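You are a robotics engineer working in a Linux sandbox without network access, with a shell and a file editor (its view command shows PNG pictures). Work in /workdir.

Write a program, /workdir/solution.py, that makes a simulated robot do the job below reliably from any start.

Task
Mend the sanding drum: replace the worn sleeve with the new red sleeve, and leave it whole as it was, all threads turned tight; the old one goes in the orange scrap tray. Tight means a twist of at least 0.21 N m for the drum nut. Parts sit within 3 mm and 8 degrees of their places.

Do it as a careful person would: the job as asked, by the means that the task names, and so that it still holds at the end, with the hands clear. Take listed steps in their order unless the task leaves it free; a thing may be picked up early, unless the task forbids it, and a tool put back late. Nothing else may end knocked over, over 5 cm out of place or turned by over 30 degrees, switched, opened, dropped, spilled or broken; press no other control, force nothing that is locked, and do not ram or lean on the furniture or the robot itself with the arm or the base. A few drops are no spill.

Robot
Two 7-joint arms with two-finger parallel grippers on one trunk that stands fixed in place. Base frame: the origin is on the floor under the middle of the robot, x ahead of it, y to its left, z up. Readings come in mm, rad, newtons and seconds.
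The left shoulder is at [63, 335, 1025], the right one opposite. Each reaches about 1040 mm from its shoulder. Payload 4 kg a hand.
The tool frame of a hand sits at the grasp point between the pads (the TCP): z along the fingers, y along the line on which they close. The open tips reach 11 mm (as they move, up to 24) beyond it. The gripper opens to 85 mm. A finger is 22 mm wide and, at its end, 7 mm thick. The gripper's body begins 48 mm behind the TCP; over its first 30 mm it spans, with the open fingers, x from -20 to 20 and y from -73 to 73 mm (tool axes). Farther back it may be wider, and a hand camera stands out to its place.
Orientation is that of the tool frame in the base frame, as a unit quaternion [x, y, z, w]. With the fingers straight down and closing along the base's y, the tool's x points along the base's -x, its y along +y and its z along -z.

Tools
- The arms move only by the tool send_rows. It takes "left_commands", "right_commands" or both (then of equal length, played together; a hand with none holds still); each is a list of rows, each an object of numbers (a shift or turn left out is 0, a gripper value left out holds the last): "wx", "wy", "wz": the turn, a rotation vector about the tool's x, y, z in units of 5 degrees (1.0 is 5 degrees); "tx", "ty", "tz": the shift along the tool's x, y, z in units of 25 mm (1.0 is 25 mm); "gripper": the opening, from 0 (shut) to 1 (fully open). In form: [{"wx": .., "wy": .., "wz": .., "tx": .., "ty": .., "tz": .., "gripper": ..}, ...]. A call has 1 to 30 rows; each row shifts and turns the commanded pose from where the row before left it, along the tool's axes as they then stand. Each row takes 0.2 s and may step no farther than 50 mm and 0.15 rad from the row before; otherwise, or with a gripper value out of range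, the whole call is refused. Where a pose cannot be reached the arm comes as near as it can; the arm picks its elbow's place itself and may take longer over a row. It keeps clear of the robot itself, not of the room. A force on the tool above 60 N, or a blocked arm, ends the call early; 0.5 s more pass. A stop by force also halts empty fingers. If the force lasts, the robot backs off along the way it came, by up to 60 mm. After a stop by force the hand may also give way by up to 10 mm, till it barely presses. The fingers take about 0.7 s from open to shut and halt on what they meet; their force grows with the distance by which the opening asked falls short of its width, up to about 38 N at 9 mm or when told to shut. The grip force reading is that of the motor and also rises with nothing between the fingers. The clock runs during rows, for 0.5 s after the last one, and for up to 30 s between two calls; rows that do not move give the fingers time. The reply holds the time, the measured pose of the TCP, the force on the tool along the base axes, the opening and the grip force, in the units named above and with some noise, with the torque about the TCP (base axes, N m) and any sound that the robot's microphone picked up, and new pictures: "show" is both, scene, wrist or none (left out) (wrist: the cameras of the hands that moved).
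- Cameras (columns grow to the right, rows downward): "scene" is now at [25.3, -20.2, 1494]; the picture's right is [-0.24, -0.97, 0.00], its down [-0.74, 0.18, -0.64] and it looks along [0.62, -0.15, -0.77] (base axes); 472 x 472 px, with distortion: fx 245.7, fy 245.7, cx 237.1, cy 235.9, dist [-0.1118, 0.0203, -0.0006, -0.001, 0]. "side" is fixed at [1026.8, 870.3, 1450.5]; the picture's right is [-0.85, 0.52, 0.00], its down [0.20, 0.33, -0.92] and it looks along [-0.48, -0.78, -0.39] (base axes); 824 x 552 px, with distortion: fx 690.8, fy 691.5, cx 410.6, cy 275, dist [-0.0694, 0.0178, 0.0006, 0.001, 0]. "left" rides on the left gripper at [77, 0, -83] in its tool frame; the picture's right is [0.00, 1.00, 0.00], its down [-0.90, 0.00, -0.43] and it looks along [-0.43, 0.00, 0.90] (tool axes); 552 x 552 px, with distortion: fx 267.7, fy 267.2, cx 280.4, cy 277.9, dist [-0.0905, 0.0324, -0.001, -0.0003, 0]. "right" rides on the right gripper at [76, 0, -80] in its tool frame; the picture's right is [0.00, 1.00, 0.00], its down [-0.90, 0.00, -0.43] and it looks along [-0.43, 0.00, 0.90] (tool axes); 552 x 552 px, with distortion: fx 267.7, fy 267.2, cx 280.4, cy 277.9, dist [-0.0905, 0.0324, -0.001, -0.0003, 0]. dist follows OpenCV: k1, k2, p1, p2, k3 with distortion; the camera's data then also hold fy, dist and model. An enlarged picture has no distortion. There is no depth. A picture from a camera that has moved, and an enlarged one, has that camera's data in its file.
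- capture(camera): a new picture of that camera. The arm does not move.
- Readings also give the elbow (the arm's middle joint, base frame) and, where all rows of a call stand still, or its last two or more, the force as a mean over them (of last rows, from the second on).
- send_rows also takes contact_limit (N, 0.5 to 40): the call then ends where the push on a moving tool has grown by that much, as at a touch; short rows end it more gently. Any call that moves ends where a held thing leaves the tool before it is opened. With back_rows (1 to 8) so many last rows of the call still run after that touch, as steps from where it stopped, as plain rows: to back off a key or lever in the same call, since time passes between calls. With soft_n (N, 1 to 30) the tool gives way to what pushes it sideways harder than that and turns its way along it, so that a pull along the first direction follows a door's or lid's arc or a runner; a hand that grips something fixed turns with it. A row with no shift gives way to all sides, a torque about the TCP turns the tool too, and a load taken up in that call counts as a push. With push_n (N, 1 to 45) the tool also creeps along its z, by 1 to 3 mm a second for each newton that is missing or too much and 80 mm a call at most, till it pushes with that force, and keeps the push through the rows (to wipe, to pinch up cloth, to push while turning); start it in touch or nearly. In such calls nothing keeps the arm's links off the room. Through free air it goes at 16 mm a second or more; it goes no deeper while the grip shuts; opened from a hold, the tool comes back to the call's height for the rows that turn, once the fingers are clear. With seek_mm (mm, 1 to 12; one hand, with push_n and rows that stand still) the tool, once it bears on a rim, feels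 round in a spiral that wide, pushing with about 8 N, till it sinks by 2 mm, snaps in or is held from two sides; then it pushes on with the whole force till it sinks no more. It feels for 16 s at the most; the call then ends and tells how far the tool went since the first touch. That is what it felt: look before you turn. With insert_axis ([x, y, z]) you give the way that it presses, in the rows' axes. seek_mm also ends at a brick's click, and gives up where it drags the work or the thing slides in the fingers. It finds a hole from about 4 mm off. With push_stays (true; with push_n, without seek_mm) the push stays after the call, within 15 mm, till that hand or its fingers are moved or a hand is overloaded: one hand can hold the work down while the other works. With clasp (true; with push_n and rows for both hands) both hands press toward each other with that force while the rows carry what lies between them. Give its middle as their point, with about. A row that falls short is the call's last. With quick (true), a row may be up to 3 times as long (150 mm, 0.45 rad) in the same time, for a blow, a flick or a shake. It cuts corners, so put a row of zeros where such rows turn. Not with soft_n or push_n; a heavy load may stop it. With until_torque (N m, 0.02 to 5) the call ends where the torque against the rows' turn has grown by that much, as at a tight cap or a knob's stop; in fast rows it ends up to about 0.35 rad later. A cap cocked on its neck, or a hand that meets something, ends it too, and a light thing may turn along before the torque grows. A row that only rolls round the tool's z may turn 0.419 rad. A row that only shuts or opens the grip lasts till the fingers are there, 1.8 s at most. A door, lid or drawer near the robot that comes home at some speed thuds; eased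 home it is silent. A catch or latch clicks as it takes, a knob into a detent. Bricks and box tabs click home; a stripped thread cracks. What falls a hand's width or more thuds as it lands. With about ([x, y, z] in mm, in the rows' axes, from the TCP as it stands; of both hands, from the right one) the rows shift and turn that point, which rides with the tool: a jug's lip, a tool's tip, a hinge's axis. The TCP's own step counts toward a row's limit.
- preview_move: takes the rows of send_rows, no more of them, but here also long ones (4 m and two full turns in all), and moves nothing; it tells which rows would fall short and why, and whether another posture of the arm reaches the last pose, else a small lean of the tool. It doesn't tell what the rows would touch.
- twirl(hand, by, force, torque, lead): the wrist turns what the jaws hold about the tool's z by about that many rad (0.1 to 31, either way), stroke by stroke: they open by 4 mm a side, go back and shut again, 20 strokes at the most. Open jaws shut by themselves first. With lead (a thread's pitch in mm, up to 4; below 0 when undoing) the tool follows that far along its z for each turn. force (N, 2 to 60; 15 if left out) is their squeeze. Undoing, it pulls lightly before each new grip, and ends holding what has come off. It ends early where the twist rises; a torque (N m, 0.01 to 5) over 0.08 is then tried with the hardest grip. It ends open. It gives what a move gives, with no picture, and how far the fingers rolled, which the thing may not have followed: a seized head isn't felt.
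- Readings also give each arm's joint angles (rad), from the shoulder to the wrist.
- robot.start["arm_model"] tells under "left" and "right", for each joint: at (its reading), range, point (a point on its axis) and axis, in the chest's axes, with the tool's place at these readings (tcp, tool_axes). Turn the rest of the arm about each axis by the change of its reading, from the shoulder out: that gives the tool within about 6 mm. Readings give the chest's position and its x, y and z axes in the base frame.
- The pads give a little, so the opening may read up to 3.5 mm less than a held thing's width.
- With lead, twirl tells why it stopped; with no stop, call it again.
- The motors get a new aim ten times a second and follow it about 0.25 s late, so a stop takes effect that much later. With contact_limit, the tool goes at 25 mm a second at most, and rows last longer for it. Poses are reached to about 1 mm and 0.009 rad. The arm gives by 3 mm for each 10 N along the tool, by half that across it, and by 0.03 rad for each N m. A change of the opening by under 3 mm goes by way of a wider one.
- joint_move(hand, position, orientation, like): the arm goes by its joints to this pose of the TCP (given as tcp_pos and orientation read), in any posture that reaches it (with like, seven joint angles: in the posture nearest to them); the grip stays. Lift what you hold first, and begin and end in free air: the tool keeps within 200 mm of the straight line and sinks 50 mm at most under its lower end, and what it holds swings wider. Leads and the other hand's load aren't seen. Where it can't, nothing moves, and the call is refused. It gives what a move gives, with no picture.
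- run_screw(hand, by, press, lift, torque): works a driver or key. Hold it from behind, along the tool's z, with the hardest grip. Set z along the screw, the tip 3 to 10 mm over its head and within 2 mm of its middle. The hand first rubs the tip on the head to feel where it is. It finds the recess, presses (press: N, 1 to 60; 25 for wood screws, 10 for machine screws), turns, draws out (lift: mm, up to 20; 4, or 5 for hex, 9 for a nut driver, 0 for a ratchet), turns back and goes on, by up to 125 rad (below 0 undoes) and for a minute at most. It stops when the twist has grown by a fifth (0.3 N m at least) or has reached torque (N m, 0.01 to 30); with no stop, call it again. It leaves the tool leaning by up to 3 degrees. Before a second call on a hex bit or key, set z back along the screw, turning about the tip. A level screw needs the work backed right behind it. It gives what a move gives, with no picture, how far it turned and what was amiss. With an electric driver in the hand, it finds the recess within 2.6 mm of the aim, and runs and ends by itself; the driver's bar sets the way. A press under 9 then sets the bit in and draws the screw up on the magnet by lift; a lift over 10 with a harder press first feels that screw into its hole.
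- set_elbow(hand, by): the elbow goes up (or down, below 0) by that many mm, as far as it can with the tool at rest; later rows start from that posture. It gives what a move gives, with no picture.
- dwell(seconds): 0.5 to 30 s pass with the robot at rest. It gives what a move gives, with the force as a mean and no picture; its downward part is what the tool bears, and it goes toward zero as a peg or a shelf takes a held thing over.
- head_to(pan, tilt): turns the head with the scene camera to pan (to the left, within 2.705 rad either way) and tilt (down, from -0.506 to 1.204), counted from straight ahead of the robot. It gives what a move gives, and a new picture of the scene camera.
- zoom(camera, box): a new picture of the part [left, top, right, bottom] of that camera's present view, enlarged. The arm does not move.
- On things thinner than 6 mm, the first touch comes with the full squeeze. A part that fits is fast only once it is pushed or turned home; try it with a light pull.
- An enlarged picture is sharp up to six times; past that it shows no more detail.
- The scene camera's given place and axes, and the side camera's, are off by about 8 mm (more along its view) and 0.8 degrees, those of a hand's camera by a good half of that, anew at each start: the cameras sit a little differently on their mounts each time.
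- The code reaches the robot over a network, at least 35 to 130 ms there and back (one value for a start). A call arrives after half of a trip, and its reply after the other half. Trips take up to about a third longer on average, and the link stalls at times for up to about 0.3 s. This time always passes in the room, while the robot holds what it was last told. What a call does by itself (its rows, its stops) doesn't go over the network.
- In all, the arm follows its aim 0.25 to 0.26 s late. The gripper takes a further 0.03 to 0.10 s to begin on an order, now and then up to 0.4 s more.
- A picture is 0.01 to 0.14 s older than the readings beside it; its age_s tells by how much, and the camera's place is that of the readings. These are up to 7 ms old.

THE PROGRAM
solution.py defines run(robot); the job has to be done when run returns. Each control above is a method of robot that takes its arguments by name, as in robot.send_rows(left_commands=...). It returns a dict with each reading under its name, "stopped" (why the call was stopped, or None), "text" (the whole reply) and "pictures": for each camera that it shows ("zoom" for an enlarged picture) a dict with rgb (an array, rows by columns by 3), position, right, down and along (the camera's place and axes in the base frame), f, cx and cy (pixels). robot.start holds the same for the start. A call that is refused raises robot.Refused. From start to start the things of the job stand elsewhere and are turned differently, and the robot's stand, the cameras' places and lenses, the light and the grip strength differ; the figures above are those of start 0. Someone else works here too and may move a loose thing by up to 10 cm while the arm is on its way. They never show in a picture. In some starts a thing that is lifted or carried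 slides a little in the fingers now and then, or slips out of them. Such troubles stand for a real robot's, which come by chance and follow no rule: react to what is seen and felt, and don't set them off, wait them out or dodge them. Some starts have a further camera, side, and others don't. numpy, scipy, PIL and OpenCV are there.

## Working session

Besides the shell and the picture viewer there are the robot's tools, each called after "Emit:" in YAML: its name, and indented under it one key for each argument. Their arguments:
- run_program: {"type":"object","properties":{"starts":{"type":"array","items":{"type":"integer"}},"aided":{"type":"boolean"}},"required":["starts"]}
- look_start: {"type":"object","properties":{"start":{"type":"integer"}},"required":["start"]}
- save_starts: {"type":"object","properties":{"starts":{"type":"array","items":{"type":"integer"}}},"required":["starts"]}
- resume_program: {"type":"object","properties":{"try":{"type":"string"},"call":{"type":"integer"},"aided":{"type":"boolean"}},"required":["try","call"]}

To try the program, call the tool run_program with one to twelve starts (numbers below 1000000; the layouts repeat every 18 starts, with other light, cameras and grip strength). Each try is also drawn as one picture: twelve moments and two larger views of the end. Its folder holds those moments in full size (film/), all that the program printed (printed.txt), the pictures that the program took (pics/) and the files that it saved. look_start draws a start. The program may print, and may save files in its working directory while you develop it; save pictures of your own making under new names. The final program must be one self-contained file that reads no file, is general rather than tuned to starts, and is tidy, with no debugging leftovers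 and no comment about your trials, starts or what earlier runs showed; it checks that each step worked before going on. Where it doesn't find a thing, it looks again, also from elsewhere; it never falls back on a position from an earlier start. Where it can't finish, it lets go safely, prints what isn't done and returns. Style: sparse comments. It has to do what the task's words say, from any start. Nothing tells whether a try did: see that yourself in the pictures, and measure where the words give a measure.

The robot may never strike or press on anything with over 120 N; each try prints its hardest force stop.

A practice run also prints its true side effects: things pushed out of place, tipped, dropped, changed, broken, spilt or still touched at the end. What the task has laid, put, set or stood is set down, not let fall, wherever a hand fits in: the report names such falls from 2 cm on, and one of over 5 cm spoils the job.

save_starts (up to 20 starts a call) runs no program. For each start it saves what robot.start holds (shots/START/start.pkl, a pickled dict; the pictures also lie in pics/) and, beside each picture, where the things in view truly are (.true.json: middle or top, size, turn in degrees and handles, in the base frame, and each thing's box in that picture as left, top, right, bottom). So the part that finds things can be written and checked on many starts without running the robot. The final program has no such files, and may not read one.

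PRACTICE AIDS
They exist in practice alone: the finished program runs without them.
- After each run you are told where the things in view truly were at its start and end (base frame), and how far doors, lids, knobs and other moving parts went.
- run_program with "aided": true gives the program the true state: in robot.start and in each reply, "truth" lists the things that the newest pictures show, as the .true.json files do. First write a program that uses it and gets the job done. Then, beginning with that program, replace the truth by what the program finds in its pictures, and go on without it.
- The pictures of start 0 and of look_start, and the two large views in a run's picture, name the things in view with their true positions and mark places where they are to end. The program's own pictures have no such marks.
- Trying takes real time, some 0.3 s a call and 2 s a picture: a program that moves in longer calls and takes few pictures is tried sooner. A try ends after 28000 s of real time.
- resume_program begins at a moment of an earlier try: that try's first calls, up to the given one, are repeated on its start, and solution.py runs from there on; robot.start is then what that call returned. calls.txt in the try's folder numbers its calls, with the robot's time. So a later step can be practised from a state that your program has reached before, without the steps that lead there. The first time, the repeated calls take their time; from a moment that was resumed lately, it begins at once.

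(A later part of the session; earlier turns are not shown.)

```bash
cd /workdir && cat src/a_vision.py
```

```text
"""Replace the worn sleeve of the sanding drum with the new red one.

Lengths are in mm, in the base frame. A part's place is the middle of its top face.
"""
from contextlib import suppress
from dataclasses import dataclass, replace
from itertools import islice

import cv2
import numpy as np
from scipy.optimize import least_squares
from scipy.spatial.transform import Rotation

UP = np.array([0.0, 0.0, 1.0])


@dataclass(frozen=True)
class Part:
    name: str
    width: float
    height: float
    depth: float  # of the finger tips under its top
    seat: float  # of its foot over the board, on the drum
    entry: float  # over the board, where its bore meets the arbor
    rims: tuple  # radius, height, half of the visible arc in degrees (below 0: the far side)
    colour: tuple = None  # from hue, to hue, least saturation

    def drop(self, axis):
        """How far its lowest point lies under its centre."""
        sine = np.hypot(axis[..., 0], axis[..., 1])
        return self.width / 2 * sine + self.height / 2 * np.abs(axis[..., 2])


# Heights over the board.
TABLE, TRAY_FLOOR, TRAY_RIM, BLOCK, CORE, STUD, DRUM = -11.0, 4.0, 28.0, 30.0, 98.0, 119.2, 121.0
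TRAY_SIDE, BLOCK_SIDE, PITCH, THREAD = 110.0, 74.0, 1.25, 7.4
TIGHT = 0.21
BLUISH = (180, 245, 0.15)

SLEEVE_RIMS = ((25.3, 0, 180), (22.6, 0, 180), (25.5, -25.7, 50))
NUT = Part("drum nut", 30, 14, 11.3, 107, STUD, ((14.6, -0.3, 180), (5.0, 0, 180)), (20, 130, 0.1))
PLATE = Part("pressure plate", 52, 8, 6.5, 99, STUD, ((25.8, -0.3, 180), (5.0, 0, 180)))
YELLOW = Part("yellow sleeve", 51, 26, 11, 73, CORE, SLEEVE_RIMS, (33, 105, 0.22))
RING = Part("parting ring", 54, 8, 6.8, 65, CORE, ((26.8, 0, 180), (22.7, 0, 180)), (207, 250, 0.52))
WORN = Part("worn sleeve", 51, 26, 11, 39, CORE, SLEEVE_RIMS)
RED = Part("red sleeve", 51, 26, 11, 39, CORE, SLEEVE_RIMS, (-60, 18, 0.11))
NUT_ON_DRUM = NUT.rims + ((2.9, -1.7, 180),)
DRUM_TOP = NUT_ON_DRUM + ((25.8, -14.3, 130),)
STUD_TIP = ((2.9, 0, 180), (3.9, -1.0, -80))


class Trouble(Exception):
    """A step did not work."""


def on_arbor(part):
    """The part with only those arcs of its rims that the core leaves in sight."""
    if part.seat + part.height > CORE:
        return part
    return replace(part, rims=tuple((radius, z, min(arc, 80)) for radius, z, arc in part.rims))


def turn(vector):
    return Rotation.from_rotvec(vector).as_matrix()


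def unit(vectors):
    return vectors / np.maximum(np.linalg.norm(vectors, axis=-1, keepdims=True), 1e-9)


def at(point, z):
    return np.array([point[0], point[1], z], float)


def gap(a, b):
    return np.linalg.norm((a - b)[..., :2], axis=-1)


def wrapped(angle):
    return (angle + np.pi) % (2 * np.pi) - np.pi


def circle(centre, radius, count=24):
    angles = np.arange(count) * 2 * np.pi / count
    return centre + radius * np.stack([np.cos(angles), np.sin(angles), 0 * angles], -1)


class View:
    """A picture with its camera; mount and bias correct the camera's given place and axes."""

    def __init__(self, picture, mount=np.zeros(6), bias=np.zeros(3)):
        self.picture, self.rgb = picture, picture["rgb"]
        axes = np.column_stack([picture[k] for k in ("right", "down", "along")])
        self.place = np.asarray(picture["position"], float) - bias + axes @ mount[:3]
        self.axes = axes @ turn(mount[3:])
        self.f = np.array([picture["f"], picture.get("fy", picture["f"])])
        self.middle = np.array([picture["cx"], picture["cy"]])
        self.dist = np.asarray(picture.get("dist", np.zeros(5)), float)
        self.tone = cv2.GaussianBlur(np.sqrt(self.rgb.astype(np.float32) + 4), (0, 0), 0.8)
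        self.hidden = np.zeros(self.rgb.shape[:2], np.float32)

    def pixel(self, points):
        q = (np.asarray(points) - self.place) @ self.axes
        depth = np.maximum(q[..., 2], 1e-3)
        x, y = q[..., 0] / depth, q[..., 1] / depth
        r2 = np.minimum(x * x + y * y, 4.0)
        k1, k2, p1, p2, k3 = self.dist
        k = 1 + r2 * (k1 + r2 * (k2 + r2 * k3))
        x, y = (x * k + 2 * p1 * x * y + p2 * (r2 + 2 * x * x),
                y * k + 2 * p2 * x * y + p1 * (r2 + 2 * y * y))
        return np.stack([x, y], -1) * self.f + self.middle

    def ray(self, pixel):
        raw = (np.asarray(pixel, float) - self.middle) / self.f
        x, y = cv2.undistortPoints(raw.reshape(1, 1, 2), np.eye(3), self.dist).ravel()
        return unit(self.axes @ [x, y, 1.0])

    def on_level(self, point, z):
        """Where the line of sight through point meets the level z."""
        return self.place + (point - self.place) * (z - self.place[2]) / (point[2] - self.place[2])

    def scale(self, point):
        return self.f[0] / max((point - self.place) @ self.axes[:, 2], 20.0)

    def sample(self, image, pixels):
        pixels = np.clip(pixels, -9, 9999).astype(np.float32)
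        if pixels.ndim == 2:
            return self.sample(image, pixels[None])[0]
        return cv2.remap(image, pixels[..., 0], pixels[..., 1], cv2.INTER_LINEAR,
                         borderMode=cv2.BORDER_REPLICATE)

    def hide(self, points):
        hull = cv2.convexHull(np.clip(self.pixel(points), -9999, 9999).astype(np.int32))
        cv2.fillConvexPoly(self.hidden, hull, 1.0)

    def shows(self, pixels):
        inside = np.all((pixels > 2) & (pixels < np.array(self.rgb.shape[1::-1]) - 3), axis=-1)
        return inside & (self.sample(self.hidden, pixels) < 0.5)

    def colours(self, points):
        return self.sample(self.rgb, self.pixel(points))


def has_colour(rgb, colour):
    flat = cv2.cvtColor(np.float32(rgb).reshape(-1, 1, 3) / 255, cv2.COLOR_RGB2HSV)
    hue, saturation, value = np.moveaxis(flat.reshape(np.shape(rgb)), -1, 0)
    return ((hue - colour[0]) % 360 <= colour[1] - colour[0]) & (saturation > colour[2]) & (value > 0.1)


def level_grid(centre, half, step):
    ticks = np.arange(-round(half / step), round(half / step) + 1) * step
    x, y = np.meshgrid(ticks, ticks, indexing="ij")
    return np.stack([x, y, 0 * x], -1) + centre


def level_slopes(view, middle, half, step):
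    """The picture laid on middle's level: the points, their slopes as complex numbers, and which show."""
    grid = level_grid(middle, half, step)
    pixels = view.pixel(grid)
    gx, gy = np.gradient(cv2.GaussianBlur(view.sample(view.tone, pixels), (0, 0), 0.9), axis=(0, 1))
    return grid, gx + 1j * gy, view.shows(pixels)


def rim_points(rims, top, eye, axis=UP):
    """Points on the visible arcs of coaxial rims, and their outward directions."""
    near = unit((eye - top) - axis * ((eye - top) @ axis) + 1e-6)
    across = np.cross(axis, near)
    points, outward = [], []
    for radius, height, arc in rims:
        count = int(np.clip(radius * abs(arc) / 45, abs(arc) / 6, 96))
        angles = np.radians(arc) * ((np.arange(count) + 0.5) * 2 / count - 1) + np.pi * (arc < 0)
        ways = np.outer(np.cos(angles), near) + np.outer(np.sin(angles), across)
        points.append(top + axis * height + ways * radius)
        outward.append(ways)
    return np.concatenate(points), np.concatenate(outward)


def spot_rims(view, rims, guess, half, count=1):
    """The places on guess's level, up to half away, where the rims match the edges best."""
    step = max(0.3, 1.0 / view.scale(guess), half / 260)
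    margin = max(r[0] for r in rims) * 1.15 + max(abs(r[1]) for r in rims) + 3
    grid, slopes, shown = level_slopes(view, guess, half + margin, step)
    edges = (slopes ** 2).sum(-1) * shown / ((np.abs(slopes) ** 2).sum(-1) + 0.012)

    points, outward = rim_points(rims, guess, view.place)
    shrink = (view.place[2] - guess[2]) / (view.place[2] - points[:, 2:])
    offsets = (view.place + (points - view.place) * shrink - guess)[:, :2]
    n = int(margin / step)
    cells = tuple(np.clip(np.round(offsets / step).astype(int) + n, 0, 2 * n).T)
    score = 0
    for take in (np.real, np.imag):
        kernel = np.zeros((2 * n + 1, 2 * n + 1), np.float32)
        np.add.at(kernel, cells, take((outward @ [1, 1j, 0]) ** 2) / len(points))
        score = score + cv2.filter2D(np.float32(take(edges)), -1, kernel, borderType=cv2.BORDER_CONSTANT)
    score[np.abs(grid - guess).max(-1) > half] = -1
    found = []
    for _ in range(count):
        cell = np.unravel_index(score.argmax(), score.shape)
        found.append((float(score[cell]), grid[cell].copy()))
        cv2.circle(score, (int(cell[1]), int(cell[0])), int(6 / step) + 1, -1, -1)
    return found


def best(candidates):
    return max(candidates, key=lambda candidate: candidate[0])


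@dataclass
class Fit:
    top: np.ndarray
    match: float


def edges_near(view, points, tangents, window):
    """The nearest strong edge across each rim point: its pixel, direction and weight."""
    pixels = view.pixel(points)
    tangent = view.pixel(points + 0.1 * tangents) - pixels
    tangent /= np.linalg.norm(tangent, axis=1, keepdims=True) + 1e-9
    normal = tangent[:, ::-1] * [1, -1]
    steps = np.arange(-np.ceil(window) - 2, np.ceil(window) + 2.1, 0.5)
    line = pixels[:, None] + steps[None, :, None] * normal[:, None]
    profile = sum(view.sample(view.tone, line + s * tangent[:, None]) for s in (-1.5, 0, 1.5)) / 3
    slope = np.linalg.norm(profile[:, 3:] - profile[:, :-3], axis=-1) / 1.5
    steps = steps[1:-4] + 0.75
    left, mid, right = slope[:, :-2], slope[:, 1:-1], slope[:, 2:]
    merit = np.sqrt(mid) * (mid >= left) * (mid >= right) * np.exp(-(steps / window) ** 2)
    peak = (np.arange(len(points)), merit.argmax(1))
    bend = np.minimum(left[peak] - 2 * mid[peak] + right[peak], -1e-6)
    shift = steps[peak[1]] + np.clip(0.25 * (left[peak] - right[peak]) / bend, -0.5, 0.5)
    weight = mid[peak] ** 2 / (mid[peak] ** 2 + 0.005) * (merit[peak] > 0) * view.shows(pixels)
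    return pixels + shift[:, None] * normal, normal, weight


def fit_rims(view, rims, top, free=2, windows=(1.6, 1.0, 0.6, 0.5)):
    """Refine a part's place on its edges: on its level (free = 2), or its height too (3)."""
    scale, ways = view.scale(top), np.eye(3)[:free]
    for window in windows:
        points, outward = rim_points(rims, top, view.place)
        pixels, normal, weight = edges_near(view, points, np.cross(UP, outward), max(window * scale, 1.2))

        def miss(shift):
            return ((view.pixel(points + shift @ ways) - pixels) * normal).sum(1) / scale

        solved = least_squares(lambda shift: np.r_[miss(shift) * weight, 0.02 * shift], np.zeros(free),
                               loss="cauchy", f_scale=max(window / 3, 0.4 / scale), max_nfev=12).x
        close = np.abs(miss(solved)) < max(0.45, 0.9 / scale)
        top = top + solved @ ways
    return Fit(top, float(np.mean(close * weight)))


def outline(part):
    """Points and tangents of the edges that an eye sees; x lies across the view, z along the axis."""
    (outer, *_), (inner, *_) = part.rims[:2]
    ring, half = circle(np.zeros(3), 1, 16), UP * part.height / 2
    sides = [side * outer + k * half for side in ring[::8] for k in (-0.6, 0, 0.6)]
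    points = [*ring * outer + half, *ring * inner + half, *ring[1:8] * outer - half, *sides]
    return np.array(points), np.r_[np.cross(UP, [*ring, *ring, *ring[1:8]]), [UP] * 6]


def pose_scores(maps, part, poses):
    """How well the edges fit each pose. The worse of two directions counts, so that a line is no match."""
    points, tangents = outline(part)
    total = 0
    for eye, grid, edges in maps:
        corner, sight = grid[0, 0], eye - poses[:, :3]
        facing = unit(poses[:, 3:]) * np.sign((poses[:, 3:] * sight).sum(1, keepdims=True))
        across = unit(np.cross(sight, facing))
        frames = np.stack([across, np.cross(facing, across), facing], 1)
        rays, ways = points @ frames - sight[:, None], tangents @ frames
        rays /= -rays[..., 2:]
        cells = (eye + rays * (eye[2] - corner[2]) - corner) / (grid[1, 0, 0] - corner[0])
        cells = np.clip(cells + 0.5, 0, len(grid) - 1).astype(int)
        ways = ((ways + rays * ways[..., 2:]) @ [1, 1j, 0]) ** 2 + 1e-9
        fits = -(edges[cells[..., 0], cells[..., 1]] * ways.conj()).real / np.abs(ways)
        along = (ways * np.exp(-1j * np.angle(ways[:, 4:5]))).real
        total += np.array([np.average(fits, 1, np.abs(ways) + k * along) for k in (-1, 1)])
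    return total.min(0) / len(maps)


def spot_poses(views, part, centres, step, allowed):
    """The part's likeliest poses at any tilt, by hill climbing from centres: score, centre and axis."""
    maps, random = [], np.random.default_rng(0)
    for view in views:
        grid, slopes, shown = level_slopes(view, centres.mean(0), np.ptp(centres[:, 0]) / 2 + 60, step)
        edges = (slopes ** 2).sum(-1) * shown
        maps.append((view.place, grid, edges / (cv2.dilate(np.abs(edges), np.ones((5, 5))) + 0.012)))

    def rate(poses):
        scores = np.full(len(poses), -1.0)
        valid = np.flatnonzero(allowed(poses[:, :3], unit(poses[:, 3:])))
        for some in np.array_split(valid, len(valid) // 2000 + 1):
            scores[some] = pose_scores(maps, part, poses[some])
        return scores

    poses = np.c_[centres, unit(random.normal(size=centres.shape)) * part.width / 2]
    scores = rate(poses)
    for keep, jitter in ((600, 2), (300, 1.5), (150, 1.5), (80, 1), (60, 0.7), (60, 0.5), (60, 0.3)):
        trials = poses[np.argsort(-scores)[:keep], None] + np.zeros((30, 6))
        trials[:, 1:] += random.normal(0, jitter, trials[:, 1:].shape)
        scores = rate(trials.reshape(-1, 6)).reshape(keep, -1)
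        poses, scores = trials[np.arange(keep), scores.argmax(1)], scores.max(1)
    found = []
    for k in np.argsort(-scores):
        if all(gap(poses[k, :3], other) > 15 for _, other, _ in found):
            found.append((scores[k], poses[k, :3], unit(poses[k, 3:]) * np.sign(poses[k, 5])))
    return found


def scatter(middle, half, count):
    return middle + np.random.default_rng(1).uniform(-1, 1, (count, 3)) * half


def looks_like(view, part, top, axis=UP):
    middle = (part.rims[0][0] + part.rims[1][0]) / 2
    face = view.colours(rim_points([(middle, 0, part.rims[0][2])], top, view.place, axis)[0])
    if part.colour:
        return np.mean(has_colour(face, part.colour) | (part is NUT) & (face.min(-1) > 215)) > 0.5
    return all(np.mean(has_colour(face, (*other.colour[:2], 0.6))) < 0.5 for other in (YELLOW, RING))


def band_shows(view, part, drum, saturation):
    """The share of the part's colour on the near side of its place on the drum."""
    band = rim_points([(part.width / 2, part.seat + part.height / 2, 45)], drum, view.place)[0]
    return np.mean(has_colour(view.colours(band), (*part.colour[:2], saturation)))


def spot_drum(view):
    """The top of the whole drum in a wide view, told by its rims and its coloured bands."""
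    found = []
    ahead = view.place + view.ray(view.middle - [0, 60])
    for drop in np.geomspace(130, 520, 30):
        middle = view.on_level(ahead, view.place[2] - drop)
        for score, top in spot_rims(view, DRUM_TOP, middle, drop, 3):
            bands = [band_shows(view, part, top - UP * DRUM, 0.4) for part in (YELLOW, RING)]
            if score > 0.4 and bands[0] > 0.4:
                found.append((score + 0.1 * sum(bands), top))
    return best(found)[1] if found else None


def square(centre, side, angle, count=9):
    edge = np.array([[side / 2, t, 0] for t in np.linspace(-side / 2, side / 2, count)[1:]])
    return centre + np.concatenate([edge @ turn(UP * (angle + k * np.pi / 2)).T for k in range(4)])


def spot_tray(view, guess, half):
    """A score, the middle of the tray's rim and its turn: a square much redder than what lies around."""
    step = 2.0
    grid = level_grid(guess, half + TRAY_SIDE, step)
    pixels = view.pixel(grid)
    rgb = np.float32(view.sample(view.rgb, pixels)) + 20
    shown = np.float32(view.shows(pixels))
    warm = shown * np.clip(np.log(rgb[..., 0] / rgb[..., 1]) * 5, 0, 1)
    cells = level_grid(np.zeros(3), 0.85 * TRAY_SIDE, step)

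    def mean(band, least):
        kernel = np.float32(band / band.sum())
        return cv2.filter2D(warm, -1, kernel) / np.maximum(cv2.filter2D(shown, -1, kernel), least)

    found = []
    for angle in np.radians(np.arange(0, 90, 5)):
        out = np.abs(cells @ turn(UP * angle)).max(-1) - TRAY_SIDE / 2
        score = mean((out > -18) & (out < 0), 0.6) - mean((out > 1) & (out < 12), 0.3)
        cell = np.unravel_index(score.argmax(), score.shape)
        found.append((score[cell], grid[cell].copy(), angle))
    return best(found)


def board_turn(view, drum):
    """The direction of the straight edges around the drum, but for quarter turns."""
    _, slopes, shown = level_slopes(view, drum, 110, 1.5)
    edges = (slopes ** 2).sum(-1) * shown
    return np.angle(np.sum((edges / (np.abs(edges) + 0.1)) ** 2)) / 4


def bare_board(view, drum):
    """Points on the board's level, and how far around each of them the bare board shows."""
    step = 2.0
    grid = level_grid(drum, 230, step)
    pixels = view.pixel(grid)
    rgb = cv2.GaussianBlur(np.float32(view.sample(view.rgb, pixels)), (0, 0), 1.0)
    bluish = view.shows(pixels) & has_colour(rgb, BLUISH)
    near = np.linalg.norm(grid - drum, axis=-1) < 140
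    if not (bluish & near).any():
        return grid, np.zeros(bluish.shape)
    shade = np.log(rgb + 4) - np.log(np.median(rgb[bluish & near], axis=0) + 4)
    alike = (np.abs(shade[..., 1:] - shade[..., :1]) < [0.25, 0.42]).all(-1) & (shade[..., 0] < 0.6)
    even = cv2.morphologyEx(shade.mean(-1), cv2.MORPH_GRADIENT, np.ones((3, 3))) < 0.25
    bare = cv2.morphologyEx(np.uint8(bluish & alike & even), cv2.MORPH_CLOSE, np.ones((2, 2)))
    patches = cv2.connectedComponents(bare)[1]
    bare = np.pad(bare * np.isin(patches, patches[near]), 1)
    return grid, step * cv2.distanceTransform(bare, cv2.DIST_L2, 5)[1:-1, 1:-1]
```

```bash
cd /workdir && cat src/b_arm.py src/z_dev.py x_drop.py ed.py
```

```text
ROOMY_POSTURE = [0.5, 0.6, -0.2, 0.7, 0.1, 1.9, 2.5]
SHORT = "the arm fell short"


def tip_reach(width):
    """How far the finger tips stand beyond the TCP at this opening."""
    return np.sqrt(57.5 ** 2 - (width / 2 - 5.5) ** 2) - 33.3


def hand_axes(yaw, lean=np.zeros(3)):
    return turn(lean) @ turn(UP * yaw) @ np.diag([-1.0, 1.0, -1.0])


def hand_boxes(width):
    """The hand as boxes: from x, to x, half span in y, height of the underside over the TCP."""
    return ((-12, 12, width / 2 + 8, -tip_reach(width) - 3), (-18, 18, width / 2 + 20, -2),
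            (-21, 21, width / 2 + 32, 14), (-46, 46, 50, 74), (40, 104, 26, 58))


def grip_place(part, top, axis, axes):
    """The TCP's place for a grip: deeper on a tilted part, and with the tips clear of its floor."""
    deep = part.depth - part.height / 2
    deep += (7 - deep) * np.hypot(axis[0], axis[1])
    deep = min(deep, (part.drop(axis) - 1.2 - 11 * abs(axes[2, 0])) / -axes[2, 2])
    return top - axis * part.height / 2 + axes[:, 2] * (deep - tip_reach(part.width))


class Arm:
    """One arm, with its commanded pose kept as place, yaw and lean."""

    def __init__(self, robot, side):
        self.robot, self.side, self.reply = robot, side, robot.start
        model = robot.start["arm_model"][side]
        joints, tcp = np.array(model["point"]), np.array(model["tcp"])
        self.shoulder = robot.start["chest position"] + joints[1] @ robot.start["chest axes"]
        self.span = np.linalg.norm(np.diff(joints[1::2], axis=0), axis=1).sum() - 9
        self.length = np.linalg.norm(tcp - joints[5])
        self.wrist_sign = -np.sign(np.dot(model["axis"][6], tcp - joints[6]))
        self.wrist_limit = model["range"][6][1]
        self.yaw = 0.0
        self.take_over()

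    def read(self, name):
        return np.array(self.reply[f"{self.side}_{name}"], float)

    @property
    def place(self):
        return self.read("tcp_pos")

    @property
    def axes(self):
        return Rotation.from_quat(self.read("orientation")).as_matrix()

    def measured_turn(self):
        z = self.axes[:, 2]
        lean = unit(np.cross(-UP, z)) * np.arctan2(np.hypot(*z[:2]), -z[2])
        y = turn(-lean) @ self.axes[:, 1]
        return self.yaw + wrapped(np.arctan2(-y[0], y[1]) - self.yaw), lean

    def take_over(self):
        self.aim, (self.yaw, self.lean) = self.place, self.measured_turn()

    def yaw_range(self, margin):
        middle = self.yaw - self.wrist_sign * self.read("joint angles")[6]
        return middle - self.wrist_limit + margin, middle + self.wrist_limit - margin

    def stretch(self, point, lean=np.zeros(3)):
        """How far the wrist would lie beyond the arm's reach."""
        wrist = point + turn(lean) @ UP * self.length
        return np.linalg.norm(wrist - self.shoulder, axis=-1) - self.span

    def lean_to_reach(self, point):
        way = unit(np.cross(at(point - self.shoulder, 0), UP))
        leans = (way * angle for angle in np.arange(0, 0.7, 0.005))
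        return next((lean for lean in leans if self.stretch(point, lean) <= 0), way * 0.7)

    def cramped(self):
        angles = self.read("joint angles")
        return angles[1] < 0 or np.abs(angles[[0, 2, 4]]).max() > 2.6

    def unwind(self, point):
        """Go to point by the joints, into a posture that leaves them room."""
        upright = Rotation.from_matrix(hand_axes(0.0)).as_quat().tolist()
        with suppress(self.robot.Refused):
            self.reply = self.robot.joint_move(hand=self.side, position=point.tolist(),
                                               orientation=upright, like=ROOMY_POSTURE)
        self.take_over()

    def send(self, rows, **options):
        self.reply = self.robot.send_rows(**{f"{self.side}_commands": rows}, **options)
        return self.reply["stopped"]

    def go(self, point, yaw=None, lean=None, step=35, spin=0.14, pivot=np.zeros(3), width=None,
           rest=0, **options):
        """Move the TCP to point, turning about pivot (tool frame). Tells why it stopped early."""
        point = np.array(point, float)
        yaw = self.yaw if yaw is None else yaw
        lean = self.lean_to_reach(point) if lean is None else lean
        start, yaw0, lean0 = self.aim, self.yaw, self.lean
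        angle = abs(yaw - yaw0) + np.linalg.norm(lean - lean0)
        count = int(max(1, np.ceil(np.linalg.norm(point - start) / step), np.ceil(angle / spin)))
        ends = start + hand_axes(yaw0, lean0) @ pivot, point + hand_axes(yaw, lean) @ pivot
        poses = []
        for t in np.linspace(0, 1, count + 1):
            turns = yaw0 + t * (yaw - yaw0), lean0 + t * (lean - lean0)
            poses.append((ends[0] + t * (ends[1] - ends[0]) - hand_axes(*turns) @ pivot, *turns))
        rows = [self.row(a, b, width) for a, b in zip(poses, poses[1:])] + [{}] * rest
        for first in range(0, len(rows), 30):
            stopped = self.send(rows[first:first + 30], **options)
            self.aim, self.yaw, self.lean = poses[min(first + 30, count)]
            if stopped:
                self.catch_up(poses[first:first + 31] or poses[-1:])
                return stopped
        off = Rotation.from_matrix(self.axes.T @ hand_axes(yaw, lean)).magnitude()
        if np.linalg.norm(self.place - point) > 6 or off > 0.04:
            self.take_over()
            return SHORT
        return None

    def row(self, a, b, width):
        axes = hand_axes(*a[1:])
        shift = axes.T @ (b[0] - a[0]) / 25
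        spin = Rotation.from_matrix(axes.T @ hand_axes(*b[1:])).as_rotvec(degrees=True) / 5
        row = dict(zip(("tx", "ty", "tz", "wx", "wy", "wz"), np.round([*shift, *spin], 6).tolist()))
        if width is not None:
            row["gripper"] = float(np.clip(width / 85, 0, 1))
        return row

    def catch_up(self, poses):
        """After a stop the commanded pose lies on the path, as far along as the tool got."""
        path = np.array([np.r_[place, yaw, lean] for place, yaw, lean in poses])
        ticks = np.linspace(0, len(path) - 1, 2000)
        path = np.stack([np.interp(ticks, np.arange(len(path)), c) for c in path.T], -1)
        self.yaw = path[0, 3]
        yaw, _ = self.measured_turn()
        off = np.linalg.norm(path[:, :3] - self.place, axis=1) + 100 * np.abs(wrapped(path[:, 3] - yaw))
        pose = path[off.argmin()]
        self.aim, self.yaw, self.lean = pose[:3], pose[3], pose[4:]
        if off.min() > 5:
            self.take_over()

    def shift(self, by, **options):
        return self.go(self.aim + by, lean=self.lean, **options)

    def roll(self, yaw, rise=0.0, pivot=np.zeros(3), spin=0.41, **options):
        swing = (hand_axes(self.yaw, self.lean) - hand_axes(yaw, self.lean)) @ pivot
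        return self.go(self.aim + swing + UP * rise, yaw, self.lean, spin=spin, pivot=pivot, **options)

    def fingers(self, width):
        self.send([{"gripper": float(np.clip(width / 85, 0, 1))}])
        for _ in range(3):
            if self.read("grip_force") > 15 if width == 0 else abs(self.read("width") - width) < 3:
                break
            self.send([{}])

    def home_in(self, point, tolerance, tries=3, **options):
        """Work off the arm's own error by its readings."""
        for _ in range(tries):
            error = point - self.place
            if np.linalg.norm(error) < tolerance or np.linalg.norm(error) > 8:
                break
            self.shift(error, **options)

    def holds(self, part):
        return abs(self.read("width") - part.width + 1) < 4 and self.read("grip_force") > 8


class Eye:
    """The hand's camera, calibrated on the drum."""

    def __init__(self, arm):
        self.arm, self.mount, self.bias = arm, np.zeros(6), np.zeros(3)
        self.first = arm.robot.start["pictures"][arm.side]
        given = View(self.first)
        self.offset = arm.axes.T @ (given.place - arm.place)
        self.turned = arm.axes.T @ given.axes
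        self.sightings = []

    def view(self, picture, held=None):
        view = View(picture, self.mount, self.bias)
        given = View(picture, bias=self.bias)
        axes = given.axes @ self.turned.T
        width = float(self.arm.read("width"))
        tips = tip_reach(width) + 2
        outlines = [[(x, y, z) for x in (-21, 21) for y in (-76, 76) for z in (-50, -75)]]
        for sign in (-1, 1):
            finger = ((13, -1, tips), (13, 9, tips), (19, 22, tips - 30), (13, -1, -42), (21, 38, -42))
            outlines.append([(side * x, sign * (width / 2 + y), z)
                             for x, y, z in finger for side in (-1, 1)])
        if held is not None:
            outlines.append(np.concatenate([circle(UP * (tip_reach(width) - held.depth + z),
                                                   held.width / 2 + 4) for z in (-2, held.height + 6)]))
        for outline in outlines:
            view.hide(given.place + (np.array(outline) - self.offset) @ axes.T)
        return view

    def wide(self, held=None):
        return self.view(self.arm.robot.capture(camera=self.arm.side)["pictures"][self.arm.side], held)

    def close(self, point, half, held=None):
        axes = self.arm.axes @ self.turned
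        whole = View(dict(self.first, position=self.arm.place + self.arm.axes @ self.offset,
                          right=axes[:, 0], down=axes[:, 1], along=axes[:, 2]), self.mount)
        size = np.array(whole.rgb.shape[1::-1])
        half = np.clip(half * whole.scale(point), size[0] / 12, size.min() / 2 - 1)
        middle = np.clip(whole.pixel(point), half, size - half)
        box = [int(round(v)) for v in (*(middle - half), *(middle + half))]
        return self.view(self.arm.robot.zoom(camera=self.arm.side, box=box)["pictures"]["zoom"], held)

    def note(self, view, point):
        self.sightings.append((View(view.picture), view.axes.T @ (point - view.place),
                               self.arm.place, self.arm.axes))

    def calibrate(self, point, height=None):
        """Solve for the mount and for the one point seen in all sightings; also gives the misfit."""
        rows = [np.hstack([axes, np.eye(3)]) for *_, axes in self.sightings] + [0.2 * np.eye(6)[3:]]
        gaps = [given.place - place for given, _, place, _ in self.sightings] + [np.zeros(3)]
        solved = np.linalg.lstsq(np.vstack(rows), np.concatenate(gaps), rcond=None)[0]
        self.offset, self.bias = solved[:3], solved[3:]
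        self.turned = Rotation.from_matrix(
            [axes.T @ given.axes for given, *_, axes in self.sightings]).mean().as_matrix()

        def misses(v):
            out = []
            for given, seen, *_ in self.sightings:
                miss = turn(-v[3:6]) @ (given.axes.T @ (v[6:] - given.place + self.bias) - v[:3]) - seen
                along = miss @ unit(seen)
                out += [*(miss - along * unit(seen)) / 0.2, along / (0.012 * np.linalg.norm(seen))]
            return np.r_[out, v[:3] / 5, v[3:6] / 0.009, 0 if height is None else (v[8] - height) / 0.2]

        result = least_squares(misses, np.r_[self.mount, point], loss="soft_l1", f_scale=1.5,
                               x_scale=[1, 1, 1, 0.01, 0.01, 0.01, 1, 1, 1])
        self.mount = result.x[:6]
        return result.x[6:], 0.2 * np.linalg.norm(result.fun[:-7].reshape(-1, 4)[:, :3], axis=1)


import pickle, time, os, traceback
np.set_printoptions(precision=2, suppress=True, linewidth=250)
_LOG = open("log.txt", "w")
_STATE = dict(t=0, n=0, truth={}, reply=None, pic=0)


def _fmt(v):
    if isinstance(v, (float, np.floating)):
        return f"{v:.3f}"
    if isinstance(v, tuple):
        return "(" + ", ".join(map(_fmt, v)) + ")"
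    return str(v)


def note(*a):
    print(f"[{_STATE['n']} {_STATE['t']:.0f}s] >>", *map(_fmt, a), file=_LOG, flush=True)


class _Spy:
    def __init__(self, robot):
        self._r, self.start, self.Refused = robot, robot.start, robot.Refused
        _STATE["reply"] = robot.start

    def __getattr__(self, name):
        def call(**k):
            r = getattr(self._r, name)(**k)
            S = _STATE
            S["n"] += 1
            line = ""
            if "right_tcp_pos" in r:
                S["t"], S["reply"] = r["time_s"], r
                rows = k.get("right_commands", [])
                opts = {a: b for a, b in k.items() if not a.endswith("commands")}
                sounds = [l for l in r["text"].split("\n") if "sound" in l.lower() or "heard" in l.lower()]
                line = f"{len(rows)}r {opts or ''} {r['right_tcp_pos']} F{r['right_ft_force']} M{r['right_moment']} w{r['right_width']} g{r['right_grip_force']} q7 {r['right_joint angles'][6]} {(r['stopped'] or '')[:90].replace('(right hand): the force on the tool changed by as much as was asked; the command','CONTACT')} {sounds or ''}"
            for cam, p in (r.get("pictures") or {}).items():
                S["pic"] += 1
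                q = dict(p, rgb=None, png=cv2.imencode(".png", p["rgb"])[1])
                pickle.dump(dict(pic=q, reply={a: b for a, b in S["reply"].items() if a not in ("pictures", "arm_model")},
                                 truth=r.get("truth")), open(f"p{S['n']:04d}.pkl", "wb"))
                p["n"] = S["n"]
                for t in r.get("truth") or []:
                    v = (t.get("centre", t.get("top")), t.get("tilt"), t.get("yaw"))
                    if S["truth"].get(t["name"]) != v:
                        S["truth"][t["name"]] = v
                        line += f" |{t['name']} {v[0]} t{v[1]} y{v[2]}"
            print(f"[{S['n']} {S['t']:.0f}s] {name} {line}", file=_LOG, flush=True)
            return r
        return call


_fit_rims = fit_rims


def fit_rims(view, rims, top, free=2, **k):
    jaws = None
    fit = _fit_rims(view, rims, top, free, **k)
    n = view.picture.get("n", 0)
    view.fits = getattr(view, "fits", []) + [(rims, fit, jaws)]
    img = np.ascontiguousarray(view.rgb[..., ::-1])
    img[(view.hidden > 0) & (np.indices(view.hidden.shape).sum(0) % 9 == 0)] = (255, 0, 255)
    for i, (r, f, j) in enumerate(view.fits):
        if i in (0, len(view.fits) - 1):
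            for p in view.pixel(rim_points(r, f.top, view.place)[0]):
                cv2.circle(img, tuple(np.clip(p * 16, -1e6, 1e6).astype(int).tolist()), 16, (0, 0, 255) if i else (0, 255, 0), -1, cv2.LINE_AA, 4)
        cv2.putText(img, f"{n} {f.top} m{f.match:.2f}", (4, 40 + 20 * i), 0, 0.6, (0, 255, 255), 1)
    cv2.imwrite(f"f{n:04d}.jpg", img)
    pickle.dump(dict(place=view.place, axes=view.axes, hidden=np.packbits(view.hidden > 0), fits=[(r, f.top, UP, f.match, j) for r, f, j in view.fits]), open(f"f{n:04d}.pkl", "wb"))
    return fit


_run = run


def run(robot):
    try:
        _run(_Spy(robot))
    except Exception:
        traceback.print_exc(file=_LOG)
        print(traceback.format_exc()[-600:])
    print("calls", _STATE["n"], "time", _STATE["t"])
    _LOG.flush()


def _truth(part):
    return next(v for k, v in _STATE["truth"].items() if part.name in k)


def _mend(self):
    self.clear_other_hand()
    self.unwind()
    self.persist(self.measure_drum, tries=3)
    self.persist(self.survey, tries=2)
    for part in WHOLE[:0:-1]:
        self.persist(self.park, part)
    rng = np.random.default_rng(int(self.drum[0] * 10))
    parts = [NUT, PLATE, RING, YELLOW]
    for i in range(12):
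        if not parts:
            break
        part = parts[i % len(parts)]
        try:
            self.persist(self.fetch, part, tries=4)
        except Trouble as t:
            print("no pick", part.name, t)
            parts.remove(part); self.lost = None
            continue
        way = unit(at(self.arm.aim - self.drum, 0))
        d = rng.uniform(5, 25) if i % 5 == 4 else rng.uniform(40, 80)
        self.travel(self.drum + way * d)
        self.held = None
        self.arm.fingers(85)
        self.arm.send([{}] * 10)
        next(self.outlooks(self.drum - [40, 0, 0]))
        c, tilt, yaw = _truth(part)
        c = np.array(c, float)
        foot = c[2] - part.height / 2 - self.drum[2]
        note("DROP", part.name, d, c, tilt)
        n = _STATE["n"]
        self.lost = part
        try:
            self.persist(lambda: None, tries=3)
            result = "ok"
        except Trouble as t:
            result = f"FAIL {t}"; parts.remove(part); self.lost = None
            if self.held: break
        print(f"[{n}-{_STATE['n']}] {part.name[-6:]}: gap {gap(c, self.drum):.0f} foot {foot:.0f} tilt {tilt}", result)


Job.mend = _mend
def sub(path, old, new, count=1):
    s=open(path).read()
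    assert s.count(old)>=1, old
    assert count!=1 or s.count(old)==1, (s.count(old), old)
    open(path,'w').write(s.replace(old,new))
def cut(path, start, end, new=''):
    s=open(path).read()
    i=s.index(start); j=s.index(end,i)
    open(path,'w').write(s[:i]+new+s[j:])
A,B,C,Z=('src/a_vision.py','src/b_arm.py','src/c_job.py','src/z_dev.py')
```

```bash
cd /workdir && cat seg.py; for s in 7 11 14 16; do echo == $s; cat runs/024_start$s/printed.txt | grep -v "Trying again" | cut -c1-150; done
```

```text
import sys,re
run,a,b=sys.argv[1],int(sys.argv[2]),int(sys.argv[3]); skip=sys.argv[4] if len(sys.argv)>4 else 'zzzz'
for l in open(f'runs/{run}/log.txt'):
    m=re.match(r'\[(\d+) ',l)
    if m and a<=int(m[1])<=b and ('>>' in l or 'stopped' in l) and not re.search(skip,l):
        l=re.sub(r' M\[.*?\]','',l.rstrip()).replace('send_rows ','').replace("'contact_limit'",'cl').replace('(right hand)','').replace('np.float64','').replace('array','')
        print(re.sub(r' \d+s\]',']',l)[:150])
== 7
[165-227] um nut: gap 89 foot 0 tilt 180 FAIL the fingers met something beside the drum nut
[243-316] g ring: gap 78 foot 17 tilt 42 ok
[332-350] sleeve: gap 99 foot 0 tilt 180 ok
[365-383]  plate: gap 75 foot 0 tilt 0 ok
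[397-400] g ring: gap 9 foot 87 tilt 48 ok
[417-509] sleeve: gap 335 foot -670 tilt 180 FAIL the yellow sleeve was not found
[523-541]  plate: gap 72 foot 0 tilt 0 ok
[555-573] g ring: gap 83 foot 0 tilt 0 ok
[588-606]  plate: gap 74 foot 0 tilt 0 ok
[653-660] g ring: gap 9 foot 88 tilt 47 ok
[674-692]  plate: gap 73 foot 0 tilt 0 ok
[706-803] g ring: gap 72 foot 65 tilt 0 FAIL the parting ring was not found
Not done: the worn sleeve is not in the tray; the drum is not seen whole with the red sleeve; the nut is not tightened.
calls 804 time 1536.1
== 11
[169-208] um nut: gap 74 foot 8 tilt 0 ok
[223-473]  plate: gap 42 foot 22 tilt 104 FAIL the pressure plate was not found
[487-505] sleeve: gap 118 foot 0 tilt 180 ok
[542-576] um nut: gap 61 foot 4 tilt 17 ok
[591-598] g ring: gap 9 foot 88 tilt 47 ok
[612-629] sleeve: gap 69 foot 0 tilt 180 ok
[644-661] um nut: gap 55 foot 0 tilt 0 ok
[675-768] g ring: gap 71 foot 65 tilt 0 FAIL the parting ring was not found
[781-859] um nut: gap 52 foot 8 tilt 90 ok
[875-971] sleeve: gap 18 foot 30 tilt 180 FAIL the yellow sleeve was not found
[986-1000] um nut: gap 137 foot 0 tilt 0 ok
[1035-1052] um nut: gap 75 foot 0 tilt 0 ok
Not done: the worn sleeve is not in the tray; the drum is not seen whole with the red sleeve; the nut is not tightened.
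calls 1053 time 1955.4
== 14
[160-178] um nut: gap 75 foot 0 tilt 180 ok
[192-272]  plate: gap 84 foot 0 tilt 180 ok
[287-335] g ring: gap 70 foot 28 tilt 4 ok
[369-387] sleeve: gap 130 foot 0 tilt 180 ok
no pick drum nut the fingers met something beside the drum nut
[422-440] sleeve: gap 77 foot 0 tilt 180 ok
[454-472]  plate: gap 73 foot 14 tilt 171 ok
no pick parting ring the parting ring is not where it was
no pick pressure plate the pressure plate is not where it was
[689-754] sleeve: gap 11 foot 87 tilt 144 ok
[769-871] sleeve: gap 1982 foot -797 tilt 90 FAIL the yellow sleeve was not found
Not done: the worn sleeve is not in the tray; the drum is not seen whole with the red sleeve; the nut is not tightened.
calls 872 time 1512.2
== 16
[161-239] um nut: gap 61 foot 8 tilt 90 ok
[254-462]  plate: gap 73 foot 14 tilt 36 FAIL the fingers met something beside the pressure plate
[478-566] sleeve: gap 546 foot -810 tilt 180 FAIL the yellow sleeve was not found
[580-667] g ring: gap 48 foot 23 tilt 90 FAIL the parting ring was not found
Stopped: the drum nut left the fingers.
Not done: the worn sleeve is not in the tray; the drum is not seen whole with the red sleeve; the nut is not tightened.
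calls 679 time 1290.3
```

```bash
cd /workdir && python seg.py 024_start14 380 425 | cut -c1-260 | head -90
```

```text
[380] >> sight yellow sleeve 0.000 [327.01  52.93 835.86] 0.970 0.431
[380] >> sight yellow sleeve -11.000 [327.68  53.24 824.86] 0.714 1.016
[387] >> pose yellow sleeve 0.766 [326.52  52.17 823.17] [0.02 0.   1.  ]
[387] >> found yellow sleeve [327.01  52.93 835.86]
[387] >> best grip drum nut (-93.664, -0.524, [0.3  0.52 0.  ], -1.007)
[389] >> sight drum nut 0.000 [424.17 -39.21 823.86] 0.965 0.258
[389] >> sight drum nut -11.000 [426.9  -40.79 812.86] 0.690 9.761
[391] 26r {cl: 5} [436.1, -44.8, 854.9] F[-0.9, 0.1, 0.8] w44.1 g0.0 q7 1.517 stopped in row 26 : the force on the tool changed by as much as was aske
[391] >> TROUBLE the fingers met something beside the drum nut
[391] >> best grip drum nut (-106.566, 0.262, [ 0.1  -0.39 -0.  ], -2.776)
[394] >> sight drum nut 0.000 [423.96 -38.91 823.86] 0.992 0.899
[394] >> sight drum nut -11.000 [426.8  -37.76 812.86] 0.711 6.878
[396] 26r {cl: 5} [416.3, -40.8, 855.2] F[0.0, 0.7, 0.4] w44.1 g0.1 q7 1.312 stopped in row 26 : the force on the tool changed by as much as was asked
[396] >> TROUBLE the fingers met something beside the drum nut
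[396] >> best grip drum nut (-115.471, -0.524, [0.3  0.52 0.  ], -0.617)
[399] >> sight drum nut 0.000 [424.   -39.38 823.86] 0.949 0.805
[399] >> sight drum nut -11.000 [426.7  -41.05 812.86] 0.701 8.764
[402] 4r {cl: 5} [435.2, -46.0, 854.8] F[-0.2, 1.2, 1.1] w44.1 g0.0 q7 1.517 stopped in row 2 : the force on the tool changed by as much as was asked;
[402] >> TROUBLE the fingers met something beside the drum nut
[402] >> best grip drum nut (-132.058, 0.262, [ 0.1  -0.39 -0.  ], -2.562)
[405] >> sight drum nut 0.000 [423.86 -38.99 823.86] 0.983 0.885
[405] >> sight drum nut -11.000 [426.73 -37.91 812.86] 0.733 6.650
[407] 27r {cl: 5} [414.5, -41.1, 855.0] F[-0.1, 0.2, 1.4] w44.1 g0.2 q7 1.306 stopped in row 27 : the force on the tool changed by as much as was aske
[407] >> TROUBLE the fingers met something beside the drum nut
[407] >> best grip yellow sleeve (54.000, 0.524, [-0.  0.  0.], 37.008)
[410] >> sight yellow sleeve 0.000 [326.98  52.55 835.86] 0.998 0.407
[410] >> sight yellow sleeve -11.000 [329.11  52.79 824.86] 0.747 1.387
[412] >> sight yellow sleeve 0.000 [327.    52.2  835.86] 0.987 0.611
[412] >> sight yellow sleeve -11.000 [330.8   54.15 824.86] 0.705 1.113
[415] >> grip yellow sleeve [ 0.4   0.2  -0.27] 51.1 [ 0.3  0.4 -0.3]
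[422] >> DROP yellow sleeve 79.380 [379.  43. 823.] 180
[425] >> sight yellow sleeve 73 [456.8   27.26 908.86] 0.527 0.568
```

```bash
cd /workdir && python seg.py 024_start16 250 340 "sight|pose pressure plate 0.[012]" | cut -c1-200 | head -50; echo; python seg.py 024_start14 470 560 | cut -c1-200 | head -70
```

```text
[254] >> DROP pressure plate 66.304 [ 507. -154.  828.] 36
[312] >> pose pressure plate 0.452 [ 508.9  -154.    824.31] [-0.24 -0.55  0.8 ]
[312] >> pose pressure plate 0.391 [ 452.68 -163.01  829.4 ] [-0.49 -0.85  0.2 ]
[312] >> pose pressure plate 0.380 [623.8   53.8  823.54] [0.5  0.66 0.55]
[312] >> pose pressure plate 0.359 [412.78  46.95 822.62] [-0.18 -0.28  0.94]
[318] >> pose pressure plate 0.556 [ 507.29 -153.84  828.5 ] [-0.17 -0.56  0.81]
[318] >> best grip pressure plate (-228.656, -1.870, [ 0.48 -0.15  0.  ], -10.149)
[322] 6r {cl: 5} [505.4, -160.5, 858.2] F[0.0, 0.0, 1.5] w66.5 g0.1 q7 0.815 stopped in row 5 : the force on the tool changed by as much as was asked;
[322] >> TROUBLE the fingers met something beside the pressure plate

[472] >> pose pressure plate 0.268 [431.41  89.57 807.15] [-0.06  0.09  0.99]
[472] >> found pressure plate [430.83 100.13 806.86]
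[472] >> best grip parting ring (-229.891, -1.571, [-0.2 -0.  -0. ], -9.767)
[474] >> sight parting ring 0.000 [423.14  86.55 817.86] 0.614 1.462
[474] >> sight parting ring -11.000 [421.3   81.14 806.86] 0.625 1.415
[474] >> TROUBLE the parting ring is not where it was
[477] >> sight parting ring 65 [453.29  28.28 882.86] 0.849 5.645
[478] >> sight parting ring 98.000 [445.81  21.27 915.86] 0.616 0.833
[481] >> sight parting ring 65 [454.78  30.33 882.86] 0.886 4.158
[482] >> sight parting ring 98.000 [456.92  41.31 915.86] 0.593 0.060
[487] >> sight parting ring 0.000 [420.77  91.54 817.86] 0.655 0.090
[487] >> sight parting ring -11.000 [420.3   90.46 806.86] 0.550 2.905
[488] >> sight parting ring 0.000 [420.84  91.51 817.86] 0.666 0.025
[488] >> sight parting ring -11.000 [420.33  90.48 806.86] 0.537 2.468
[489] >> sight parting ring 0.000 [420.3   92.1  817.86] 0.623 0.115
[489] >> sight parting ring -11.000 [420.33  90.49 806.86] 0.513 3.202
[490] >> sight parting ring 0.000 [420.23  92.01 817.86] 0.645 0.719
[490] >> sight parting ring -11.000 [420.3   90.33 806.86] 0.529 2.604
[493] >> sight parting ring 0.000 [414.   101.78 817.86] 0.569 3.080
[493] >> sight parting ring -11.000 [414.73 104.36 806.86] 0.624 1.994
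[494] >> sight parting ring 0.000 [414.2  101.6  817.86] 0.587 2.502
[494] >> sight parting ring -11.000 [414.75 104.31 806.86] 0.578 1.983
[495] >> sight parting ring 0.000 [419.41 101.94 817.86] 0.646 0.908
[495] >> sight parting ring -11.000 [414.8  104.29 806.86] 0.593 1.782
[496] >> sight parting ring 0.000 [413.98 101.84 817.86] 0.579 2.833
[496] >> sight parting ring -11.000 [414.67 104.29 806.86] 0.612 1.585
[500] >> sight parting ring 0.000 [442.73  96.12 817.86] 0.446 5.374
[500] >> sight parting ring -11.000 [447.2   98.13 806.86] 0.599 0.531
[501] >> sight parting ring 0.000 [442.77  96.08 817.86] 0.453 5.965
[501] >> sight parting ring -11.000 [447.22  98.06 806.86] 0.564 0.434
[502] >> sight parting ring 0.000 [442.81  96.11 817.86] 0.455 5.400
[502] >> sight parting ring -11.000 [447.22  98.13 806.86] 0.561 0.620
[503] >> sight parting ring 0.000 [438.24  98.6  817.86] 0.466 5.565
[503] >> sight parting ring -11.000 [447.11  98.09 806.86] 0.577 0.813
[506] >> sight parting ring 0.000 [403.28  96.31 817.86] 0.544 3.023
[506] >> sight parting ring -11.000 [395.37  94.59 806.86] 0.673 0.988
[507] >> sight parting ring 0.000 [403.28  96.2  817.86] 0.563 3.305
[507] >> sight parting ring -11.000 [395.38  94.55 806.86] 0.629 0.831
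[508] >> sight parting ring 0.000 [403.59  93.53 817.86] 0.530 4.684
[508] >> sight parting ring -11.000 [395.36  94.56 806.86] 0.636 1.207
[509] >> sight parting ring 0.000 [403.29  96.25 817.86] 0.556 3.272
[509] >> sight parting ring -11.000 [395.4   94.61 806.86] 0.635 1.287
[512] >> sight parting ring 0.000 [423.6   77.52 817.86] 0.588 0.056
[512] >> sight parting ring -11.000 [421.67  70.89 806.86] 0.788 1.977
[518] >> pose parting ring 0.315 [428.88  91.2  821.94] [-0.23 -0.14  0.96]
[518] >> found parting ring [421.67  70.89 806.86]
[518] >> best grip parting ring (-224.453, -1.571, [-0.2 -0.  -0. ], -9.508)
[520] >> sight parting ring 0.000 [422.79  86.77 817.86] 0.567 1.032
[520] >> sight parting ring -11.000 [421.17  81.17 806.86] 0.626 1.620
[520] >> TROUBLE the parting ring is not where it was
[523] >> sight parting ring 65 [453.55  28.19 882.86] 0.810 5.382
[524] >> sight parting ring 98.000 [445.84  21.14 915.86] 0.613 1.132
[527] >> sight parting ring 65 [454.46  31.24 882.86] 0.917 0.119
[528] >> sight parting ring 98.000 [456.11  40.88 915.86] 0.570 0.329
[533] >> sight parting ring 0.000 [420.03  92.27 817.86] 0.651 0.850
[533] >> sight parting ring -11.000 [420.3   90.55 806.86] 0.544 2.946
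[534] >> sight parting ring 0.000 [420.73  91.81 817.86] 0.649 0.355
[534] >> sight parting ring -11.000 [420.35  90.6  806.86] 0.543 2.323
[535] >> sight parting ring 0.000 [420.34  92.12 817.86] 0.643 0.131
[535] >> sight parting ring -11.000 [420.32  90.61 806.86] 0.516 3.189
[536] >> sight parting ring 0.000 [420.64  91.82 817.86] 0.631 0.334
[536] >> sight parting ring -11.000 [420.34  90.48 806.86] 0.540 3.326
[539] >> sight parting ring 0.000 [414.18 101.68 817.86] 0.567 2.822
[539] >> sight parting ring -11.000 [414.82 104.14 806.86] 0.597 1.188
[540] >> sight parting ring 0.000 [419.02 102.49 817.86] 0.632 1.461
[540] >> sight parting ring -11.000 [414.79 104.19 806.86] 0.608 2.032
[541] >> sight parting ring 0.000 [416.49  99.03 817.86] 0.518 2.923
[541] >> sight parting ring -11.000 [414.82 104.17 806.86] 0.625 1.890
[542] >> sight parting ring 0.000 [414.24 101.45 817.86] 0.553 3.267
[542] >> sight parting ring -11.000 [414.77 104.15 806.86] 0.612 1.877
```

```bash
cd /workdir && sed -n 385,412p src/c_job.py; grep -h "sight worn sleeve 39\|sight parting ring 65\|sight red sleeve 39" runs/0[12]*/log.txt | awk '{print $5,$6,$(NF-1)}' | sort | uniq -c | sort -k2,3 -k4 | awk '{printf "%s %s %s | ", $2,$4,$1} END{print ""}' | cut -c1-2500
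```

```text
    def find_spot(self, part):
        for view in self.outlooks(self.drum - [20, 0, 0]):
            free = self.free_spot(view, part)
            if free is not None:
                return free
        raise Trouble(f"no place was found for the {part.name}")

    # Handling

    def grip_place(self, part, top, axis=UP):
        return grip_place(part, top, axis, hand_axes(self.arm.yaw, self.arm.lean))

    def close_on(self, part, top, axis=UP):
        """Go down around the part with open fingers and shut them."""
        arm = self.arm
        goal = self.grip_place(part, top, axis)
        above = goal + UP * (part.depth + 4 + 30 * np.hypot(axis[0], axis[1]))
        if any(self.feel(arm.aim + point - arm.place, 5, 5) for point in (above, goal)):
            self.bumps.append((top, arm.axes[:, 1]))
            raise Trouble(f"the fingers met something beside the {part.name}")
        arm.home_in(goal, 1.0, 1, contact_limit=5)
        arm.fingers(0)
        note("grip", part.name, arm.place - goal, arm.read("width"), arm.read("ft_force"))
        if not arm.holds(part):
            arm.fingers(part.width + 14)
            self.bumps.append((top, arm.axes[:, 1]))
            raise Trouble(f"the {part.name} was not gripped")
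parting 0.169 1 | parting 0.170 1 | parting 0.212 1 | parting 0.217 1 | parting 0.231 1 | parting 0.235 2 | parting 0.246 1 | parting 0.253 2 | parting 0.265 1 | parting 0.300 1 | parting 0.654 1 | parting 0.732 1 | parting 0.767 1 | parting 0.785 1 | parting 0.794 1 | parting 0.796 1 | parting 0.798 1 | parting 0.810 1 | parting 0.818 1 | parting 0.824 1 | parting 0.849 1 | parting 0.855 1 | parting 0.866 1 | parting 0.884 1 | parting 0.886 1 | parting 0.890 1 | parting 0.891 2 | parting 0.897 1 | parting 0.901 1 | parting 0.905 1 | parting 0.906 1 | parting 0.908 1 | parting 0.910 1 | parting 0.911 1 | parting 0.914 1 | parting 0.917 1 | parting 0.918 1 | parting 0.923 1 | parting 0.949 1 | parting 0.960 1 | parting 0.972 1 | parting 0.981 1 | parting 0.982 3 | parting 0.983 1 | parting 0.984 1 | parting 0.993 1 | parting 0.994 3 | parting 0.995 5 | parting 0.996 4 | red 0.641 1 | red 0.708 1 | red 0.959 1 | red 0.967 1 | red 0.976 1 | red 0.977 2 | red 0.982 1 | red 0.983 1 | red 0.988 2 | red 0.993 1 | red 0.994 2 | red 0.995 3 | red 0.996 6 | red 0.997 1 | red 0.998 1 | 
```

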